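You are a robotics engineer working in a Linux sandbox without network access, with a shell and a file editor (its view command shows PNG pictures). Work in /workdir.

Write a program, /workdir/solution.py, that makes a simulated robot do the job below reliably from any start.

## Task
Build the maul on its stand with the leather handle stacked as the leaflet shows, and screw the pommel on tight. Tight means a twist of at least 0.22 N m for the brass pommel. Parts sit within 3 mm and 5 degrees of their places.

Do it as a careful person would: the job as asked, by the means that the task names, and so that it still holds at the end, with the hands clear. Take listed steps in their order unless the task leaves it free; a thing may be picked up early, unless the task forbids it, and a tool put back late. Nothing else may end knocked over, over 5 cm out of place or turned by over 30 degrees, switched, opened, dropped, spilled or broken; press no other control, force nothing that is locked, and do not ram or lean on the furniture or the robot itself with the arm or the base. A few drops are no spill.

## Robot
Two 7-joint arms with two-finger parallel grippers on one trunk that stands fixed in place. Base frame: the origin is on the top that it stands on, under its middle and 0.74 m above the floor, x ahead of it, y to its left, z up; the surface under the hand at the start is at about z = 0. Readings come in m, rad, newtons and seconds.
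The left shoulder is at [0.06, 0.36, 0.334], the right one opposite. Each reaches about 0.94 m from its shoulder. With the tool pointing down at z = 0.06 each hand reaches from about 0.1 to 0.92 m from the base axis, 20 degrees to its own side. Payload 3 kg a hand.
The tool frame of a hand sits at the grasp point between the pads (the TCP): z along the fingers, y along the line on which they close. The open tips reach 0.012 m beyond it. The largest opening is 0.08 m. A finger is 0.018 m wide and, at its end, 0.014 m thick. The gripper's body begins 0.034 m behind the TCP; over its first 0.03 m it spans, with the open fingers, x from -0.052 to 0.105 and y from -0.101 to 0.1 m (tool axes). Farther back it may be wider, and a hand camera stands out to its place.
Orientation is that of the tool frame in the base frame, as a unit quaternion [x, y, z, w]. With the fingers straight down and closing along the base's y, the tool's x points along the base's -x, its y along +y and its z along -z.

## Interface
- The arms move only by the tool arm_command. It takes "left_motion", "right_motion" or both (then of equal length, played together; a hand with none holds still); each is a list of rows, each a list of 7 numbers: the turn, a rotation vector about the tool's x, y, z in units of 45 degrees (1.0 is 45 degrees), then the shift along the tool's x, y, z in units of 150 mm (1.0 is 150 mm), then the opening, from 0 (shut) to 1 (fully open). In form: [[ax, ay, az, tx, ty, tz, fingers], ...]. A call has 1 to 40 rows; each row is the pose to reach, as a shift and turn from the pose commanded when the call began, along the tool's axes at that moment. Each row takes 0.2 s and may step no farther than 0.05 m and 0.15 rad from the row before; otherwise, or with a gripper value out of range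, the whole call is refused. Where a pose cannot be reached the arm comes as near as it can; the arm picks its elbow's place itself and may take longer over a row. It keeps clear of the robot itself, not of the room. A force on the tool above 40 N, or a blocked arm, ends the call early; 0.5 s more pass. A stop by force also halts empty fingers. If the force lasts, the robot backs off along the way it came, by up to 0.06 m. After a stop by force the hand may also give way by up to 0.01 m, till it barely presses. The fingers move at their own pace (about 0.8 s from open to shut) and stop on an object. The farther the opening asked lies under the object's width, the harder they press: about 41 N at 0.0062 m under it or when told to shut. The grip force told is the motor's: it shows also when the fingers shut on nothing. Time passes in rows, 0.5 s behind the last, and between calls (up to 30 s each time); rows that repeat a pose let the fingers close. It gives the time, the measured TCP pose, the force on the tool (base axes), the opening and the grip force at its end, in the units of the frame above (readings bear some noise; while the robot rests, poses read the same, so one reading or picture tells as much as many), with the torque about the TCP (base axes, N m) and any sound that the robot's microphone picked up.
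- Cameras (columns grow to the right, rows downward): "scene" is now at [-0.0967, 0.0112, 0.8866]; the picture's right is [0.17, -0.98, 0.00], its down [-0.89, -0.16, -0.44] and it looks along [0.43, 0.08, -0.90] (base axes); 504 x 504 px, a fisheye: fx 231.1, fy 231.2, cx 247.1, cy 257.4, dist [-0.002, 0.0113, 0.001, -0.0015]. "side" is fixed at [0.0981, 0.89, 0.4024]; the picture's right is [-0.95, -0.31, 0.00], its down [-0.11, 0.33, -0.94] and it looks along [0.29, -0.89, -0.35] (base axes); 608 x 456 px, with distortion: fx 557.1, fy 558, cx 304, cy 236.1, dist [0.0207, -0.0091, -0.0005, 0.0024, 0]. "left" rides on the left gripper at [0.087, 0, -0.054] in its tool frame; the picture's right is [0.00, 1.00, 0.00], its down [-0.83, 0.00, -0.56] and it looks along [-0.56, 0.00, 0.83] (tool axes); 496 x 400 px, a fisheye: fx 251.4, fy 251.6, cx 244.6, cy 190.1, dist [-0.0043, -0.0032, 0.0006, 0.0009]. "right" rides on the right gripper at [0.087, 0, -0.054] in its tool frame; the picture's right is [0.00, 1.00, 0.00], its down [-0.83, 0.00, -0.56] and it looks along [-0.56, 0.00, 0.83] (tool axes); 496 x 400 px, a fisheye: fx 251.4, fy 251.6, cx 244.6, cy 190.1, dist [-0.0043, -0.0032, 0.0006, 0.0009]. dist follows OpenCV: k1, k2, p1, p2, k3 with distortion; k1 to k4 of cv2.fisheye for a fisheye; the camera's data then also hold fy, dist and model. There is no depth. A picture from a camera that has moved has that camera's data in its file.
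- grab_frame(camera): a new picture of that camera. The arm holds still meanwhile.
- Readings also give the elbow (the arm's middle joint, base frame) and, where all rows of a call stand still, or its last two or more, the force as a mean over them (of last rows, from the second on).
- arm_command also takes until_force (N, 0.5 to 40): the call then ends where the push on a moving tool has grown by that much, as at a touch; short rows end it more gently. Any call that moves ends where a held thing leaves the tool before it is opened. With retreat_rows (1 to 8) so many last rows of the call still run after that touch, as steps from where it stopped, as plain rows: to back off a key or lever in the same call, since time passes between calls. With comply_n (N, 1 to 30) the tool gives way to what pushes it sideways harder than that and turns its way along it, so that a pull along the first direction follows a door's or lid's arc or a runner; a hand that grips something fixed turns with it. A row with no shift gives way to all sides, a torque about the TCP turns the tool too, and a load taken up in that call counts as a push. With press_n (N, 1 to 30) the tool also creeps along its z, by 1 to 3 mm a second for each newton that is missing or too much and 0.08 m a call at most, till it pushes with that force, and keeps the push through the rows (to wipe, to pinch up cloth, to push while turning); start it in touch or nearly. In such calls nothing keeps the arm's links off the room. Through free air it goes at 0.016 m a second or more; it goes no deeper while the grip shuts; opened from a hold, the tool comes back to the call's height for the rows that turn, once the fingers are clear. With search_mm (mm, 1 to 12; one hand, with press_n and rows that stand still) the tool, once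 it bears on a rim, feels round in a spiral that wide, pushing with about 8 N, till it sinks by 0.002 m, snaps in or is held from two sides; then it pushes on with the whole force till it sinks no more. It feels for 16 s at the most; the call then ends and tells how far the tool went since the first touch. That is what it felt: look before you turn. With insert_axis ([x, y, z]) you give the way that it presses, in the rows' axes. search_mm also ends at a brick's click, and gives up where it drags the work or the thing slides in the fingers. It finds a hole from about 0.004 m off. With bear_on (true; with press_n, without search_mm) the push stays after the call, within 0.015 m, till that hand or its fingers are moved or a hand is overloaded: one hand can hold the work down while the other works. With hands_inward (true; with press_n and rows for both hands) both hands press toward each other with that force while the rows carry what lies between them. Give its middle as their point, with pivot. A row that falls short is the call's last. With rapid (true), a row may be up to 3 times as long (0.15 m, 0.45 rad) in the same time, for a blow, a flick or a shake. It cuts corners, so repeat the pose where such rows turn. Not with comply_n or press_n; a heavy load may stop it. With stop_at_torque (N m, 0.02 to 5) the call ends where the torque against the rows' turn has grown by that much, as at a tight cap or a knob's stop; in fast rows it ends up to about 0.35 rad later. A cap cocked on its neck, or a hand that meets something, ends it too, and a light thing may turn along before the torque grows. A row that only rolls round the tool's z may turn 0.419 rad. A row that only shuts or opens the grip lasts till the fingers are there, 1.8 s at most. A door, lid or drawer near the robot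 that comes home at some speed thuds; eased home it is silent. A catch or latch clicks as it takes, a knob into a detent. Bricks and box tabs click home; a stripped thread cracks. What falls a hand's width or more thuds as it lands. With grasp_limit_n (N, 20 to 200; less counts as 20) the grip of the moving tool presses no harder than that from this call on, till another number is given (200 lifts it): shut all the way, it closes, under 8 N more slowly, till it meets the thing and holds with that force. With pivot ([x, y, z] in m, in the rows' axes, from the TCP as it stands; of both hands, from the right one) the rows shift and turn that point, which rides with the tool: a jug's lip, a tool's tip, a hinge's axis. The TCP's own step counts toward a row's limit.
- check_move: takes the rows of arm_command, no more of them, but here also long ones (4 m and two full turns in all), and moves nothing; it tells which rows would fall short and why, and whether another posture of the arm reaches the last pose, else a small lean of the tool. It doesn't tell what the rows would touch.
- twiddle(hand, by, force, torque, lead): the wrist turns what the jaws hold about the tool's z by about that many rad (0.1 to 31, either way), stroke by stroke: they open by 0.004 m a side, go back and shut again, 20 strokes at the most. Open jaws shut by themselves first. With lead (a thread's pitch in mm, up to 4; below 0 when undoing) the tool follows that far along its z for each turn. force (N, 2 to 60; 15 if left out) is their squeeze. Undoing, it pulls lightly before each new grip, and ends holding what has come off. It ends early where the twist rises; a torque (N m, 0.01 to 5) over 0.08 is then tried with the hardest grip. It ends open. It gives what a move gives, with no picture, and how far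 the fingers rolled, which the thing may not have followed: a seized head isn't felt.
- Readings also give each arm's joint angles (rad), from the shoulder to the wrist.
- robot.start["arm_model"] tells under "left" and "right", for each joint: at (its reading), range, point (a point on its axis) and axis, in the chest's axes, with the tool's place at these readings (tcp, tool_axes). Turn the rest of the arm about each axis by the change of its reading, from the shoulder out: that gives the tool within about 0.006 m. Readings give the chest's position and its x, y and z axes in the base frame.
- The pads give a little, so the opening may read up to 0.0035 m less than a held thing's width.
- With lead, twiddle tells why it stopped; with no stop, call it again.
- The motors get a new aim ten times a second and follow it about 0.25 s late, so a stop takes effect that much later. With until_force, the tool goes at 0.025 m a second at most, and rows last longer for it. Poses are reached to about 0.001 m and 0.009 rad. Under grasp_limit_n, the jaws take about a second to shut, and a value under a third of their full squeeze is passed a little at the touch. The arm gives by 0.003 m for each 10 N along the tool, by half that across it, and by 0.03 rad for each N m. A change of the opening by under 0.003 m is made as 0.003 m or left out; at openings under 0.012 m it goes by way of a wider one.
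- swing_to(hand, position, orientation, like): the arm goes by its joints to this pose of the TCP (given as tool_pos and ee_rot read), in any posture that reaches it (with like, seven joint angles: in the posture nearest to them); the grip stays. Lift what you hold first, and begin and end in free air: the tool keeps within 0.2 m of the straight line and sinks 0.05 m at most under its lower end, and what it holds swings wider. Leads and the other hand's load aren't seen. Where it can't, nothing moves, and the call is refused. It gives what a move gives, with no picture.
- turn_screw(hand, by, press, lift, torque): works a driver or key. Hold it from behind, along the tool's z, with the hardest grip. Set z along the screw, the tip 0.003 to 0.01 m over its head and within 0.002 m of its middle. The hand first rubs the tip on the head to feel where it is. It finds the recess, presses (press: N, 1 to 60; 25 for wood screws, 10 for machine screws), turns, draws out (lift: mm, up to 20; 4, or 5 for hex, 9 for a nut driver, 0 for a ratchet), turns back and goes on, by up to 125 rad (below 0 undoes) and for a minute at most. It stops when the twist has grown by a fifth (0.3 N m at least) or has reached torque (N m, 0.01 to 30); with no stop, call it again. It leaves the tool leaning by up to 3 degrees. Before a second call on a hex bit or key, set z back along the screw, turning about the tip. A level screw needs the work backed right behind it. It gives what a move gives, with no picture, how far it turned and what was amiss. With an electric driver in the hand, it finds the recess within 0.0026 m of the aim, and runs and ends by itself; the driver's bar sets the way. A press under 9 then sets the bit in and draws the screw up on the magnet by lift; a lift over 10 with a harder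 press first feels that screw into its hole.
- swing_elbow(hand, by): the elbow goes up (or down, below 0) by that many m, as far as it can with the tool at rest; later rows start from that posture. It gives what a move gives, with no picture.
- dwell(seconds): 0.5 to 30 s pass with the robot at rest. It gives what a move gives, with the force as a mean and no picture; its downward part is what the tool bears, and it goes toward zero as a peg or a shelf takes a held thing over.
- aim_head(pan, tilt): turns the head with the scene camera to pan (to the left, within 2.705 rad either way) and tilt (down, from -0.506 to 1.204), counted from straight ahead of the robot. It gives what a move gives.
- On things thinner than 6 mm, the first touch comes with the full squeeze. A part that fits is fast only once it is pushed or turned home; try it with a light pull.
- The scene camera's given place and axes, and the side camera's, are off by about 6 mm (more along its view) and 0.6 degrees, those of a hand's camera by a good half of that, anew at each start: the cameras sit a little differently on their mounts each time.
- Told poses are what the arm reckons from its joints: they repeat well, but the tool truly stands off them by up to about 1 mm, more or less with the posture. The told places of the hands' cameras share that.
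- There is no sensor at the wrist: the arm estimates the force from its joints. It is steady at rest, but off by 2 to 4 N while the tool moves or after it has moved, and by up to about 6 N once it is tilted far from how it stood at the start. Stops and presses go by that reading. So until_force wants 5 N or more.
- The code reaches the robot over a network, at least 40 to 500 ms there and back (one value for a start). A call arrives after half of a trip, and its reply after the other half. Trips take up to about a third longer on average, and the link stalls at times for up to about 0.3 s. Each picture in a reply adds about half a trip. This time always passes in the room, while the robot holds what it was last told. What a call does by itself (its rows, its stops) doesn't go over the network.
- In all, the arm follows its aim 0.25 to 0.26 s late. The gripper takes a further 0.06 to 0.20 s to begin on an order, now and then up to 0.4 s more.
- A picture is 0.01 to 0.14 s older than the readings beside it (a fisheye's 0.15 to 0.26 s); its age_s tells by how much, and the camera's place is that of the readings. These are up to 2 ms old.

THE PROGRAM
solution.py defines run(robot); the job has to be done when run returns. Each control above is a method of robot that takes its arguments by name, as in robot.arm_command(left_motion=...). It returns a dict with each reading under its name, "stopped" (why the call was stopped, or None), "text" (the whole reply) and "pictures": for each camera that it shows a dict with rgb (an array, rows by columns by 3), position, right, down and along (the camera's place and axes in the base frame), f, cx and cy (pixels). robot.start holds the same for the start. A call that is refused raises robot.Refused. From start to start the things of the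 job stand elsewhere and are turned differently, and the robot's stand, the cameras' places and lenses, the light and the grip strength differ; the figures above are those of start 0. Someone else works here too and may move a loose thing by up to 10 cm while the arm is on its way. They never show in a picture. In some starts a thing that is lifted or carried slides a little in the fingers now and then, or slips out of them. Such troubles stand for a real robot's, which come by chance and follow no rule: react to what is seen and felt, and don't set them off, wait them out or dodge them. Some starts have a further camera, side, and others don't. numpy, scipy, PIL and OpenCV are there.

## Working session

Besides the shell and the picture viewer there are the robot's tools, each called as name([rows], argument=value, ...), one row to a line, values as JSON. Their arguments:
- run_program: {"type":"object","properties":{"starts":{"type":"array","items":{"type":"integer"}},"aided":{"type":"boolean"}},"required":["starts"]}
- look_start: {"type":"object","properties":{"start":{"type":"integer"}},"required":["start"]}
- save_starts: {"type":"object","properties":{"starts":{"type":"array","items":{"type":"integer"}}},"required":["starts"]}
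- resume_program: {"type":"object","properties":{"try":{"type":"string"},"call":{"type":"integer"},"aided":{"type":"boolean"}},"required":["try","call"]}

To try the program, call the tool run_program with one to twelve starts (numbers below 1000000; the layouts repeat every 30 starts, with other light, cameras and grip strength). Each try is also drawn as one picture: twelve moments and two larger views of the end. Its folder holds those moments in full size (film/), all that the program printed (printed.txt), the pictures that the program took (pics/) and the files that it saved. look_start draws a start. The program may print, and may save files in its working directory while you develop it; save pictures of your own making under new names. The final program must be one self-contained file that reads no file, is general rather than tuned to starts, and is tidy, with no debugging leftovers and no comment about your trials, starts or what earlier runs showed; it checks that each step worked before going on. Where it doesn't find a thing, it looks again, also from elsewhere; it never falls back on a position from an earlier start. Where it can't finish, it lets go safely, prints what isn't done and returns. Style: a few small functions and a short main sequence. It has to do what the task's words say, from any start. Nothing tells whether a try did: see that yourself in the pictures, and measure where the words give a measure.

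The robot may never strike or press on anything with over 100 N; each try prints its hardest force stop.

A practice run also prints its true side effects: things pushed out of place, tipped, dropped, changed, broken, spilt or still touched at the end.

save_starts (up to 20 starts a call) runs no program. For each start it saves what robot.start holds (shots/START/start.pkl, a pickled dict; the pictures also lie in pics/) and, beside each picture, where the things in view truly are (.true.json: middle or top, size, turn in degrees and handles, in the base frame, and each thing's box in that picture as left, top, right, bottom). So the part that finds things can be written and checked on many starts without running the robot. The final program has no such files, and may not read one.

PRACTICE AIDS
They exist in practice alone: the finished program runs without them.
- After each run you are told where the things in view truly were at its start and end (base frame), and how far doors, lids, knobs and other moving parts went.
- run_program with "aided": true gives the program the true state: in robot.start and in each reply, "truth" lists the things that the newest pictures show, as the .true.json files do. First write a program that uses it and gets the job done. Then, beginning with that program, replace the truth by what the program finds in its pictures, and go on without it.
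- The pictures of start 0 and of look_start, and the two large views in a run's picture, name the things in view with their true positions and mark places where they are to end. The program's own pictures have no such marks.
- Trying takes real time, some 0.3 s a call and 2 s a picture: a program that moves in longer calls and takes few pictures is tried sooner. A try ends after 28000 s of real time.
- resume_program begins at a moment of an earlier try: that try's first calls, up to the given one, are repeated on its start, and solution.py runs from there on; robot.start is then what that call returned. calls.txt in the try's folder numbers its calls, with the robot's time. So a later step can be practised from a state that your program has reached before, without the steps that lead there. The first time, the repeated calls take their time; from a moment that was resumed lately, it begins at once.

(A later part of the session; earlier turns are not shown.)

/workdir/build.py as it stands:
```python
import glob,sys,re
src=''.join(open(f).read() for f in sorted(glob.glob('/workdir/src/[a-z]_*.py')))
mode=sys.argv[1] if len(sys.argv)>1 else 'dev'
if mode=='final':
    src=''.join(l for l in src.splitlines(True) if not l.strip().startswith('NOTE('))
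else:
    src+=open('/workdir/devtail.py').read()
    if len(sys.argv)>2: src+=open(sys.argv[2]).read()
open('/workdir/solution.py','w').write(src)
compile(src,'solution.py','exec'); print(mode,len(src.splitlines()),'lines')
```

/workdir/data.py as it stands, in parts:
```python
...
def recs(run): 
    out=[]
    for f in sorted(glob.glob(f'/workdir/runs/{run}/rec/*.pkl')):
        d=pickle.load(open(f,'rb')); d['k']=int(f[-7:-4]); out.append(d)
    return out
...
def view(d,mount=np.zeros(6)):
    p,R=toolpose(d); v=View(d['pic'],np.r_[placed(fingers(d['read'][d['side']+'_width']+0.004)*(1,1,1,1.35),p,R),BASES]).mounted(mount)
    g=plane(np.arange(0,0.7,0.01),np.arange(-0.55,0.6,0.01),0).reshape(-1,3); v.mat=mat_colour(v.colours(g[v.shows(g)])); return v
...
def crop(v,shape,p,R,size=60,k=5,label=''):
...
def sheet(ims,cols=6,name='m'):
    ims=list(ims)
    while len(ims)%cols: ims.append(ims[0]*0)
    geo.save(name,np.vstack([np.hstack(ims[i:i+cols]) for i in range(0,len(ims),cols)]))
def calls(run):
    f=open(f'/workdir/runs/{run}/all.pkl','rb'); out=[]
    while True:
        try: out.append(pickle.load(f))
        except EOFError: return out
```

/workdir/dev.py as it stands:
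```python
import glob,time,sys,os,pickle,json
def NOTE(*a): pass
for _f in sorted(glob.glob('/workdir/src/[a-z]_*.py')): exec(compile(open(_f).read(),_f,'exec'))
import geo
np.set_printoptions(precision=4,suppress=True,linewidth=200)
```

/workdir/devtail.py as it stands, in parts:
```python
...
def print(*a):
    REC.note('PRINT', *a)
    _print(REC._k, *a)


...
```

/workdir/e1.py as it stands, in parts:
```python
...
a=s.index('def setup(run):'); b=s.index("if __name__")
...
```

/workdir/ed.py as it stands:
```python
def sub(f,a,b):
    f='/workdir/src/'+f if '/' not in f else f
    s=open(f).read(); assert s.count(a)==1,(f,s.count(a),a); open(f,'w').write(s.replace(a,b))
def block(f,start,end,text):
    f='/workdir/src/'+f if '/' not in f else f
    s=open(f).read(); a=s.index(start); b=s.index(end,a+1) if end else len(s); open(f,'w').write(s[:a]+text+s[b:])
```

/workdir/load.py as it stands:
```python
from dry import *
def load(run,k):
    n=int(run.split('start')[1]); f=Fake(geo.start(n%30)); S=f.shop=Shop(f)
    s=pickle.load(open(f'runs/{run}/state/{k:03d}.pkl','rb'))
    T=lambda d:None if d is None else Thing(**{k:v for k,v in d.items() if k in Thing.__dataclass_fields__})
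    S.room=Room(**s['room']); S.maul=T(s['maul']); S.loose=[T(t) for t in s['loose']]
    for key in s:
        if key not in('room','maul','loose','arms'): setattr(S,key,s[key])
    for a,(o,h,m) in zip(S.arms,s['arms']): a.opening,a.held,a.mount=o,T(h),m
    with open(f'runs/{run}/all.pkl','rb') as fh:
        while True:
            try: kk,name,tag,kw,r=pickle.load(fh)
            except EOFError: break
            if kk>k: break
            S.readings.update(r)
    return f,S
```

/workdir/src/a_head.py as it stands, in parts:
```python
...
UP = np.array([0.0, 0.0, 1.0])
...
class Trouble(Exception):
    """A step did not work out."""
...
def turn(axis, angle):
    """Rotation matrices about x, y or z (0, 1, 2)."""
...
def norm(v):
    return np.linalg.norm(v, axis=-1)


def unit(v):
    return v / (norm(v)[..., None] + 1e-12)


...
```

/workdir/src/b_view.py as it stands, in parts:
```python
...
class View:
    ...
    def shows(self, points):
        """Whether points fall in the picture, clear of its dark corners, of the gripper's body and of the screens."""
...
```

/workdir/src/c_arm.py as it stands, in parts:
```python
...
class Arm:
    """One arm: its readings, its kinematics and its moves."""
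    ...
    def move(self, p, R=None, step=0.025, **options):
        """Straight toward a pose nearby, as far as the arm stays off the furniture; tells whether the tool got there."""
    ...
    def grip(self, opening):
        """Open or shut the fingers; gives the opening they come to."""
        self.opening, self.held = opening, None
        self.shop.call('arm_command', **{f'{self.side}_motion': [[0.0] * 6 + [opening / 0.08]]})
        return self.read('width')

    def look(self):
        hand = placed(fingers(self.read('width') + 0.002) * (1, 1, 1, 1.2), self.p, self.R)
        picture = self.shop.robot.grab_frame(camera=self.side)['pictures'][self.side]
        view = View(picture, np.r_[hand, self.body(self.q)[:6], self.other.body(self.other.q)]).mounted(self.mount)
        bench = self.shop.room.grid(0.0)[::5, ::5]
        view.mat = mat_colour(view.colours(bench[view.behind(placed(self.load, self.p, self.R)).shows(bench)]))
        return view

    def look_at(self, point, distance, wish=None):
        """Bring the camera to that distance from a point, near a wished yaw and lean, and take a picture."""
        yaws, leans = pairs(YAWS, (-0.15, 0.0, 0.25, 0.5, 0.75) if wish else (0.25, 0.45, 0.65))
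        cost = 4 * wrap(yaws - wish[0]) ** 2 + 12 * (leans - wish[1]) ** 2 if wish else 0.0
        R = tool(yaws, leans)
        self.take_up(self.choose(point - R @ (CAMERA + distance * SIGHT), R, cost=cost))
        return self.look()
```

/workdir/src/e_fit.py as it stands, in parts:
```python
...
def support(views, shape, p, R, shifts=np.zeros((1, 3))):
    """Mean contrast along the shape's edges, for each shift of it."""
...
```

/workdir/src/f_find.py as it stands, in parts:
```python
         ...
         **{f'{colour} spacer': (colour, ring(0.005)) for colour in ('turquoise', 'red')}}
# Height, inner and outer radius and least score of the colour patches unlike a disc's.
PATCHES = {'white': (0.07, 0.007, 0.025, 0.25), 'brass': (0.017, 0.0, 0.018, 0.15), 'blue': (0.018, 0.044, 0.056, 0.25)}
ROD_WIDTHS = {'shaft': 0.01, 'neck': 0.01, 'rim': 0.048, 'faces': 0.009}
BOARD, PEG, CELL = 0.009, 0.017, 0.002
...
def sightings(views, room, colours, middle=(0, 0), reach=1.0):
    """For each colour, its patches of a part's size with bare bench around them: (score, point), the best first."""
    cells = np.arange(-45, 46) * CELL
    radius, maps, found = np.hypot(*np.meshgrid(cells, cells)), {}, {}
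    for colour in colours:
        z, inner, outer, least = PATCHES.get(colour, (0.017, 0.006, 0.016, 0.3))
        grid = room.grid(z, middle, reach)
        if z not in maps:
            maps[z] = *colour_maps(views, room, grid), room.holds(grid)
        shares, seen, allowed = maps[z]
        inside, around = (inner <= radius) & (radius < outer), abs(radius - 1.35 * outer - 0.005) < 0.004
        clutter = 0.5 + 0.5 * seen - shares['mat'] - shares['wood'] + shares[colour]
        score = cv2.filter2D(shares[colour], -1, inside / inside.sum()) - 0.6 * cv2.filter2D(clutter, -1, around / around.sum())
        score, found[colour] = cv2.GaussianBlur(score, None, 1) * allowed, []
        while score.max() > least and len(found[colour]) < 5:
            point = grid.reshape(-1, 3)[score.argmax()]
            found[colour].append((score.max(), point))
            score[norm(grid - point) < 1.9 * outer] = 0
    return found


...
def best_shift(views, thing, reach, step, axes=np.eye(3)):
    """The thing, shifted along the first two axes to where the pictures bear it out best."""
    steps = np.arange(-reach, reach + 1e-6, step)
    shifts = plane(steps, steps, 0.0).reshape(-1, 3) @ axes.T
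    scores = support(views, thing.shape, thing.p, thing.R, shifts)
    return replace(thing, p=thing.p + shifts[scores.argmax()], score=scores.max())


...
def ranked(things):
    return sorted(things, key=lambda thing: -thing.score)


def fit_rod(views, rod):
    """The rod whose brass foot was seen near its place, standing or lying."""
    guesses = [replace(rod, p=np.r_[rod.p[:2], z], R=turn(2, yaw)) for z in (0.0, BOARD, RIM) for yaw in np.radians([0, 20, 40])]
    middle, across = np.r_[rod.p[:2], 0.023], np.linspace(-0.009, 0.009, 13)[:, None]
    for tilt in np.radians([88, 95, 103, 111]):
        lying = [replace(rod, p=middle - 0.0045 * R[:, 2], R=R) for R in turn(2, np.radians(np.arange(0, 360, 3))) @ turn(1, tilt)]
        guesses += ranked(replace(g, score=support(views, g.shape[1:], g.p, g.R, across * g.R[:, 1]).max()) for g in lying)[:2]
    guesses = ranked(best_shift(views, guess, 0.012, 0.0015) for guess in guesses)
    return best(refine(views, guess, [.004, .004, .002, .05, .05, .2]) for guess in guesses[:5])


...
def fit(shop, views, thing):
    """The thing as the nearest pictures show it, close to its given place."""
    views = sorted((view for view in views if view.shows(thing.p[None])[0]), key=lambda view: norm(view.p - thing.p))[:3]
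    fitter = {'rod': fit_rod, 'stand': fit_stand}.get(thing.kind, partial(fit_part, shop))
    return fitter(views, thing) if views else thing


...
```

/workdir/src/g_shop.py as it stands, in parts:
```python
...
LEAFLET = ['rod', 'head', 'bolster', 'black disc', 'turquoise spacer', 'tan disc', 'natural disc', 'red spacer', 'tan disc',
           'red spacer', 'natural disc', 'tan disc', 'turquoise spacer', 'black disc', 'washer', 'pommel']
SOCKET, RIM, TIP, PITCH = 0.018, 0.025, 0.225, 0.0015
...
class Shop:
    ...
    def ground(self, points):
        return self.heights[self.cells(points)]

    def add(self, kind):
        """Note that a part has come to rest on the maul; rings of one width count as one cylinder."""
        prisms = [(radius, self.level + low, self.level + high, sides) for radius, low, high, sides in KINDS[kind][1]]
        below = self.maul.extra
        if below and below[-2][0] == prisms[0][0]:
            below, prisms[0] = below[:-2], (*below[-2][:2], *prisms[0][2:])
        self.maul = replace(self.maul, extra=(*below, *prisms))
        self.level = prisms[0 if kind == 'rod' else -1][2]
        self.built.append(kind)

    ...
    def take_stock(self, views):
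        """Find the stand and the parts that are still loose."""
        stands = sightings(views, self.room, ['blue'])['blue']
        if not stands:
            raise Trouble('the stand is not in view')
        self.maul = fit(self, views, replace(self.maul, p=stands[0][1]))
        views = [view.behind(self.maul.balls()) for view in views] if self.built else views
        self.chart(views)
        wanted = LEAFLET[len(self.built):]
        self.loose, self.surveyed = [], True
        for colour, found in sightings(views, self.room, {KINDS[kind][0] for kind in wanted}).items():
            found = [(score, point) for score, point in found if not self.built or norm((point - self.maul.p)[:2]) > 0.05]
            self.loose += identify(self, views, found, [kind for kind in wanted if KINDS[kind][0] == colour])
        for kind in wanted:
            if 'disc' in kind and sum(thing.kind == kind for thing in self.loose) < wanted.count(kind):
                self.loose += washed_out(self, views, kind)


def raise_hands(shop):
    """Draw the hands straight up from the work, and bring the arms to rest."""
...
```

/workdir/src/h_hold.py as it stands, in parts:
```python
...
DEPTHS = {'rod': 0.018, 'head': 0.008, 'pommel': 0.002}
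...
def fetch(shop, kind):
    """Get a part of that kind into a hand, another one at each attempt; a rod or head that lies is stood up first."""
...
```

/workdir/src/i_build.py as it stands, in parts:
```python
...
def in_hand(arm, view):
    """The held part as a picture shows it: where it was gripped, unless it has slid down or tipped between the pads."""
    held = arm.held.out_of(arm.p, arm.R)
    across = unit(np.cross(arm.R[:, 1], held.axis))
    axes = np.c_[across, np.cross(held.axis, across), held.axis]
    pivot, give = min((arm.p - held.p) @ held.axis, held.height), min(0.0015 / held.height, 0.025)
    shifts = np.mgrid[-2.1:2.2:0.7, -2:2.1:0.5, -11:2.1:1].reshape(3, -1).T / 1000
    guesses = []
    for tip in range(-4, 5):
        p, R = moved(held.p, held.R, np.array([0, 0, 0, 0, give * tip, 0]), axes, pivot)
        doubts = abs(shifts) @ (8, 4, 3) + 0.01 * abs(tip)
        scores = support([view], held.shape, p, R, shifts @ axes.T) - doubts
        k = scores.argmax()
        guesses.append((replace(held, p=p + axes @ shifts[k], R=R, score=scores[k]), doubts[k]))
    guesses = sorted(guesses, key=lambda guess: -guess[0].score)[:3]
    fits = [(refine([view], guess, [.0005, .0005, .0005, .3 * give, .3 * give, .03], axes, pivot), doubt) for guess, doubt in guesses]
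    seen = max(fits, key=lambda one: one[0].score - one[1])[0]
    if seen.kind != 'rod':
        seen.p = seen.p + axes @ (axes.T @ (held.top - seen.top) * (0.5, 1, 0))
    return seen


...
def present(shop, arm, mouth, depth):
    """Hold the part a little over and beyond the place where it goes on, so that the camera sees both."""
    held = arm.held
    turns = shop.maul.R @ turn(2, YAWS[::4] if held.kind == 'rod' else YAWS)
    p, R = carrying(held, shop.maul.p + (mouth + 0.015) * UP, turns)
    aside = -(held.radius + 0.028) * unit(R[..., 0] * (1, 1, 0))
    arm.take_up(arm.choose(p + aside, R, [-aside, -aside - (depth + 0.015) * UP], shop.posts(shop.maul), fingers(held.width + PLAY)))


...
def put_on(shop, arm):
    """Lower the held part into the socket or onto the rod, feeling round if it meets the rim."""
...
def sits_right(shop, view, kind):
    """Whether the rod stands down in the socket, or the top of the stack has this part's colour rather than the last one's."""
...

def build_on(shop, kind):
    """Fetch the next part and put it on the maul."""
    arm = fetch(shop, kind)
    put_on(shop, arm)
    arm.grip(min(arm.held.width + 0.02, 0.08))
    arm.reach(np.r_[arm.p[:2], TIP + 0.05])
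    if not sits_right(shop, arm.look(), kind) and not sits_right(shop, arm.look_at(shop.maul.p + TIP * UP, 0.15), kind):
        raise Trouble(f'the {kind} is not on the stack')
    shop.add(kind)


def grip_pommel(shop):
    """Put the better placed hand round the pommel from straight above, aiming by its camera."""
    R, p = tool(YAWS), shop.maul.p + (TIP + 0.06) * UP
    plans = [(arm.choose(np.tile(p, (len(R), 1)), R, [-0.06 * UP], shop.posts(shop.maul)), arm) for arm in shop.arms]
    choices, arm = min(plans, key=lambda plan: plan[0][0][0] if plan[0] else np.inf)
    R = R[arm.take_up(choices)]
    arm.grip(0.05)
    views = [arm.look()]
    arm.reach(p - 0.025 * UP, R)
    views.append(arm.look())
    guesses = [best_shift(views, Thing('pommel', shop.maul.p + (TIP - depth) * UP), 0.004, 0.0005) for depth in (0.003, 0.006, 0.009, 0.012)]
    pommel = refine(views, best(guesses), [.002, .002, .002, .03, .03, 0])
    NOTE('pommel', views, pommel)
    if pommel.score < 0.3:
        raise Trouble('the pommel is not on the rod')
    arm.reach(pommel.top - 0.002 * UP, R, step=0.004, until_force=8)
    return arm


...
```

```bash
cd /workdir && cat > e_tmp.py <<'EOF'
from ed import *
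sub('f_find.py',"""# Height, inner and outer radius and least score of the colour patches unlike a disc's.
PATCHES = {'white': (0.07, 0.007, 0.025, 0.25), 'brass': (0.017, 0.0, 0.018, 0.15), 'blue': (0.018, 0.044, 0.056, 0.25)}""",
"""# Height, inner and outer radius, weight of the clutter around and least score of the colour patches unlike a disc's.
PATCHES = {'white': (0.07, 0.007, 0.025, 0.6, 0.25), 'brass': (0.017, 0.0, 0.018, 0.25, 0.13), 'blue': (0.018, 0.044, 0.056, 0.6, 0.25)}""")
sub('f_find.py',"z, inner, outer, least = PATCHES.get(colour, (0.017, 0.006, 0.016, 0.3))","z, inner, outer, weight, least = PATCHES.get(colour, (0.017, 0.006, 0.016, 0.6, 0.3))")
sub('f_find.py',"- 0.6 * cv2.filter2D(clutter","- weight * cv2.filter2D(clutter")
block('f_find.py',"def fit_rod(","    guesses = ranked(best_shift(views, guess, 0.012",'''def fit_rod(shop, views, rod):
    """The rod whose brass foot was seen near its place, standing or lying."""
    guesses = [replace(rod, p=np.r_[rod.p[:2], z], R=turn(2, yaw)) for z in (0.0, BOARD, RIM) for yaw in np.radians([0, 20, 40])]
    across = np.linspace(-0.009, 0.009, 13)[:, None]
    for tilt, z in product(np.radians([88, 95, 103, 111]), {0.0, min(shop.ground(rod.p), SOCKET)}):
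        lying = [replace(rod, p=np.r_[rod.p[:2], z + 0.023] - 0.0045 * R[:, 2], R=R)
                 for R in turn(2, np.radians(np.arange(0, 360, 3))) @ turn(1, tilt)]
        guesses += ranked(replace(g, score=support(views, g.shape[1:], g.p, g.R, across * g.R[:, 1]).max()) for g in lying)[:2]
''')
sub('f_find.py',"""    fitter = {'rod': fit_rod, 'stand': fit_stand}.get(thing.kind, partial(fit_part, shop))
""","""    fitter = fit_stand if thing.kind == 'stand' else partial(fit_rod if thing.kind == 'rod' else fit_part, shop)
""")
EOF
python e_tmp.py; cat > q9.py <<'EOF'
from load import *
run='040_start207'
f,S=load(run,50)
mounts={a.side:a.mount for a in S.arms}
R=recs(run)
ims=[]
for lo,hi in ((75,95),(99,119),(123,142)):
    V=[view(d,mounts[d['side']]) for d in R if lo<=d['k']<=hi]
    t0=time.time(); S.take_stock(V)
    print(time.time()-t0,[(t.kind,(t.p+t.axis*t.height/2).round(3).tolist(),round(np.degrees(t.tilt)),round(t.score,2)) for t in S.loose if t.colour=='brass'],S.maul.p)
    rod=[t for t in S.loose if t.kind=='rod'][0]
    ims+=[crop(v,rod.shape,rod.p,rod.R) for v in sorted((v for v in V if v.shows(rod.p[None])[0]),key=lambda v:norm(v.p-rod.p))[:3]]
sheet(ims,3)
dev.Arm.look=lambda s:None; dev.recognise=lambda shop,th,v:setattr(shop.robot,'w',th.width) or True; dev.measure=lambda *a:None; dev.sits_right=lambda *a:True
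raise_hands(S); build_on(S,'rod'); print('ok',f.swings)
EOF
python q9.py
```

```text
15.393752813339233 [('pommel', [0.375, -0.367, 0.017], 0, np.float64(0.77)), ('bolster', [0.315, 0.199, 0.015], 0, np.float64(0.9)), ('rod', [0.378, -0.117, 0.019], 102, np.float64(0.63))] [ 0.2566 -0.0245  0.    ]
15.153092861175537 [('pommel', [0.373, -0.364, 0.024], 0, np.float64(0.81)), ('bolster', [0.315, 0.198, 0.016], 0, np.float64(0.89)), ('rod', [0.379, -0.117, 0.022], 101, np.float64(0.62))] [ 0.2551 -0.0254  0.    ]
16.876003980636597 [('pommel', [0.375, -0.364, 0.017], 0, np.float64(0.78)), ('bolster', [0.315, 0.198, 0.015], 0, np.float64(0.88)), ('rod', [0.378, -0.117, 0.022], 101, np.float64(0.62))] [ 0.2551 -0.0252  0.    ]
ok 10
```

View /workdir/v/m.png

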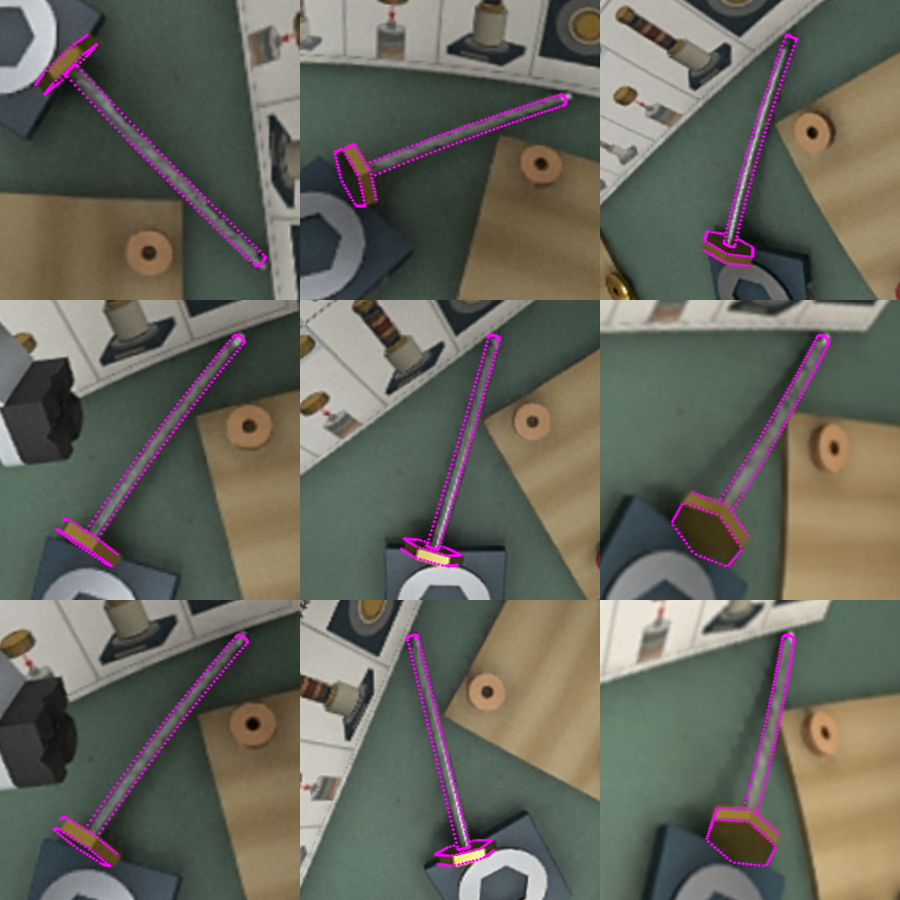

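```bash
cd /workdir && python - <<'EOF'
from data import *
for c in calls('040_start207'):
    if c[0] in (60,61,63,66,67,68,69,70): print(c[0],c[1],c[4]['stopped'],c[4]['text'][:330].replace('\n',' | '),'\n')
EOF
grep -h "NOTE.*measure.*\[rod" runs/0[23]*/log.txt runs/040*/log.txt | sed 's/\[stand.*//' | awk '{print}' | grep -oE "sc[0-9.]+ err.*" | sort | head -20
```

```text
60 arm_command None time: 130.6 | left_tool_pos: [0.3689, 0.3945, 0.2253] | left_ee_rot: [-0.107, 0.96, -0.028, -0.257] | left_contact_force: [0.4, -0.3, -1.6] | left_ft_torque: [0.11, -0.22, 0.01] | left_width: 0.0089 | left_grasp_force: 44.2 | left_joint angles: [0.072, -0.239, -0.206, 2.587, 0.003, 1.311, 0.105] | left_elbow: [0.065, 0.377, 0.6601] | right_tool_p 

61 arm_command None time: 132.3 | left_tool_pos: [0.3696, 0.3934, 0.2847] | left_ee_rot: [-0.107, 0.96, -0.028, -0.258] | left_contact_force: [-0.1, -1.4, -1.6] | left_ft_torque: [0.06, -0.41, 0.0] | left_width: 0.0089 | left_grasp_force: 44.0 | left_joint angles: [0.066, -0.335, -0.194, 2.508, -0.002, 1.484, 0.126] | left_elbow: [0.034, 0.378, 0.6591] | right_tool_ 

63 swing_to None time: 136.8 | left_tool_pos: [0.3056, -0.0398, 0.2332] | left_ee_rot: [0.138, 0.956, 0.039, -0.254] | left_contact_force: [2.0, 0.9, 11.7] | left_ft_torque: [0.34, -0.06, -0.13] | left_width: 0.0089 | left_grasp_force: 43.4 | left_joint angles: [0.684, 0.14, 0.229, 2.136, 0.271, 1.312, 0.503] | left_elbow: [0.1441, 0.267, 0.636] | right_tool_pos: 

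66 arm_command None time: 140.1 | left_tool_pos: [0.2554, -0.0254, 0.2309] | left_ee_rot: [0.138, 0.956, 0.035, -0.256] | left_contact_force: [-0.7, 0.4, 13.9] | left_ft_torque: [0.26, -0.22, 0.01] | left_width: 0.0092 | left_grasp_force: 44.2 | left_joint angles: [0.709, 0.028, 0.262, 2.286, 0.333, 1.262, 0.511] | left_elbow: [0.113, 0.286, 0.648] | right_tool_pos: 

67 arm_command None time: 141.2 | left_tool_pos: [0.2567, -0.0267, 0.227] | left_ee_rot: [0.138, 0.956, 0.037, -0.258] | left_contact_force: [-3.0, 2.6, 29.2] | left_ft_torque: [0.48, 0.05, 0.04] | left_width: 0.0096 | left_grasp_force: 43.4 | left_joint angles: [0.709, 0.044, 0.264, 2.281, 0.33, 1.258, 0.515] | left_elbow: [0.1169, 0.2831, 0.6461] | right_tool_pos: 

68 arm_command None time: 144.3 | left_tool_pos: [0.2555, -0.0257, 0.2059] | left_ee_rot: [0.138, 0.956, 0.038, -0.258] | left_contact_force: [-3.9, 3.5, 28.3] | left_ft_torque: [0.61, -0.26, 0.0] | left_width: 0.0092 | left_grasp_force: 43.7 | left_joint angles: [0.709, 0.077, 0.265, 2.302, 0.328, 1.206, 0.506] | left_elbow: [0.124, 0.276, 0.643] | right_tool_pos:  

69 arm_command None time: 146.3 | left_tool_pos: [0.2547, -0.0259, 0.2069] | left_ee_rot: [0.137, 0.955, 0.038, -0.259] | left_contact_force: [-0.3, -0.7, 2.3] | left_mean force: [-0.12, -0.42, 1.16] | left_ft_torque: [-0.14, -0.25, -0.16] | left_width: 0.03 | left_grasp_force: 0.1 | left_joint angles: [0.709, 0.075, 0.267, 2.302, 0.33, 1.208, 0.506] | left_elbow: [ 

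70 arm_command None time: 148.6 | left_tool_pos: [0.2543, -0.0243, 0.265] | left_ee_rot: [0.142, 0.955, 0.034, -0.257] | left_contact_force: [-1.5, -0.4, -0.1] | left_ft_torque: [0.18, -0.44, 0.1] | left_width: 0.03 | left_grasp_force: 0.1 | left_joint angles: [0.696, -0.028, 0.267, 2.258, 0.337, 1.347, 0.517] | left_elbow: [0.1, 0.2981, 0.6523] | right_tool_pos: [0 

sc0.34 err[ -7.5   3.  -17. ]] 
sc0.39 err[ 1.1 -0.6 -3.3]] 
sc0.41 err[-0.2 -0.5 -1.6]] 
sc0.42 err[-0.7  1.1  6.8]] 
sc0.43 err[ 0.9 -0.9 -0.3]] 
sc0.43 err[-0.5 -0.2 -2.6]] 
sc0.43 err[-0.8  1.3 -2.7]] 
sc0.44 err[ 0.   1.  -0.4]] 
sc0.44 err[ 0.2  0.4 -2.3]] 
sc0.44 err[-0.4 -0.5 -0.3]] 
sc0.45 err[ 0.5  0.4 -1.6]] 
sc0.45 err[ 0.9 -0.   0.5]] 
sc0.45 err[ 1.  -0.8 -2. ]] 
sc0.45 err[-0.   0.2 -1.6]] 
sc0.45 err[-0.5  0.  -1.9]] 
sc0.46 err[ 0.4 -0.5 -2.1]] 
sc0.46 err[-0.5 -1.  -3. ]] 
sc0.46 err[-0.6 -0.1  0.3]] 
sc0.46 err[-1.1 -0.3 -1.1]] 
sc0.46 err[0.1 1.1 0.2]] 
```

```bash
cd /workdir && cat > e_tmp.py <<'EOF'
from ed import *
sub('i_build.py',"""    shifts = np.mgrid[-2.1:2.2:0.7, -2:2.1:0.5, -11:2.1:1].reshape(3, -1).T / 1000
""","""    slide = 11 + 1000 * DEPTHS.get(held.kind, 0)
    shifts = np.mgrid[-2.1:2.2:0.7, -2:2.1:0.5, -slide:2.1:1].reshape(3, -1).T / 1000
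""")
sub('i_build.py',"""    aside = -(held.radius + 0.028) * unit(R[..., 0] * (1, 1, 0))
""","""    aside = 0.025 * (held.kind == 'rod') * UP - (held.radius + 0.028) * unit(R[..., 0] * (1, 1, 0))
""")
sub('g_shop.py',"""    def add(self, kind):""","""    def lacks(self, kind):
        \"\"\"Whether fewer parts of that kind are known to lie about than the maul still needs.\"\"\"
        return sum(thing.kind == kind for thing in self.loose) < LEAFLET[len(self.built):].count(kind)

    def add(self, kind):""")
sub('g_shop.py',"if 'disc' in kind and sum(thing.kind == kind for thing in self.loose) < wanted.count(kind):","if 'disc' in kind and self.lacks(kind):")
block('i_build.py',"def build_on(","def grip_pommel(",'''def on_stack(shop, arm, kind):
    return sits_right(shop, arm.look_at(shop.maul.p + TIP * UP, 0.15), kind)


def build_on(shop, kind):
    """Fetch the next part and put it on the maul, unless it has already slipped from the fingers onto that."""
    if not (shop.attempt and shop.lacks(kind) and on_stack(shop, shop.right, kind)):
        arm = fetch(shop, kind)
        put_on(shop, arm)
        arm.grip(min(arm.held.width + 0.02, 0.08))
        arm.move(np.r_[arm.p[:2], TIP + 0.05])
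        if not sits_right(shop, arm.look(), kind) and not on_stack(shop, arm, kind):
            raise Trouble(f'the {kind} is not on the stack')
    shop.add(kind)


''')
EOF
python e_tmp.py; cat meas.py | head -40
```

```text
from stock import *
import re
mk=lambda t:Thing(**{k:v for k,v in t.items() if k in Thing.__dataclass_fields__})
def merged(m):
    discs=[e for e in m.extra if e[0]==0.0165]
    if not discs: return m
    rest=[e for e in m.extra if e[0]!=0.0165 and e[2]<=discs[0][1]+1e-6 or e[0] in(.005,.004)]
    return replace(m,extra=(*rest,(0.0165,discs[0][1],discs[-1][2],0),m.extra[-1]))
out=[]
for run in [r for r in ALL if r>='024'][int(sys.argv[1])::2]:
    st=sorted(glob.glob(f'/workdir/runs/{run}/state/*.pkl')); ks=[int(s[-7:-4]) for s in st]; c=np.array(things(num(run))[0]['centre']); 
    for line in open(f'/workdir/runs/{run}/log.txt'):
        m=re.match(r'\s+NOTE (\d+) measure (\w+) \[(.*?) p\[(.*?)\]',line)
        if not m: continue
        k=int(m[1]); s=pickle.load(open(st[max(i for i,x in enumerate(ks) if x<k)],'rb'))
        if len(s['built'])<5: continue
        d=pickle.load(open(f'/workdir/runs/{run}/rec/{k:03d}.pkl','rb')); v=view(d,s['arms'][m[2]=='right'][2])
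        v=v.behind(Thing(m[3],np.array(m[4].split(),float)).balls()); maul=mk(s['maul']); r=[]
        for M in (maul,merged(maul)):
            f=refine([v],best_shift([v],M,0.006,0.001),[.002,.002,0,0,0,0]); r+=[*((f.p-c)[:2]*1e3),f.score]
        out.append((run,k,len(s['built']),*r))
pickle.dump(out,open(f'/tmp/meas{sys.argv[1]}.pkl','wb'))
```

```bash
cd /workdir && cat > e_tmp.py <<'EOF'
from ed import *
sub('i_build.py',"if not (shop.attempt and shop.lacks(kind) and","if not (shop.attempt and shop.built and shop.lacks(kind) and")
EOF
python e_tmp.py; cat > probe5.py <<'EOF'


N = int(os.getcwd().split('start')[1])
DROPS = {240: ('head', 'tan disc', 'washer'), 241: ('bolster', 'red spacer', 'pommel'), 242: ('black disc', 'natural disc', 'turquoise spacer')}.get(N, ())
SLIDE = {240: 0.02, 241: 0.015, 242: 0.023, 243: 0.018, 244: 0.025}.get(N, 0)
DONE = set()
_put_on, _pick = put_on, pick


def put_on(shop, arm):
    _put_on(shop, arm)
    kind = arm.held.kind
    if kind in DROPS and kind not in DONE:
        DONE.add(kind)
        arm.grip(min(arm.held.width + 0.02, 0.08))
        raise Trouble(f'probe: dropped {kind} on the rod')


def pick(shop, thing):
    slide = SLIDE if thing.kind == 'rod' and not thing.lies else SLIDE * 0.5 if thing.kind == 'head' else 0
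    keep = dict(DEPTHS)
    if slide:
        DEPTHS[thing.kind] -= slide
    try:
        arm = _pick(shop, thing)
    finally:
        DEPTHS.update(keep)
    if slide:
        arm.held.p = arm.held.p + slide * arm.held.axis
    return arm
EOF
python build.py dev probe5.py
```

```text
dev 1493 lines
```

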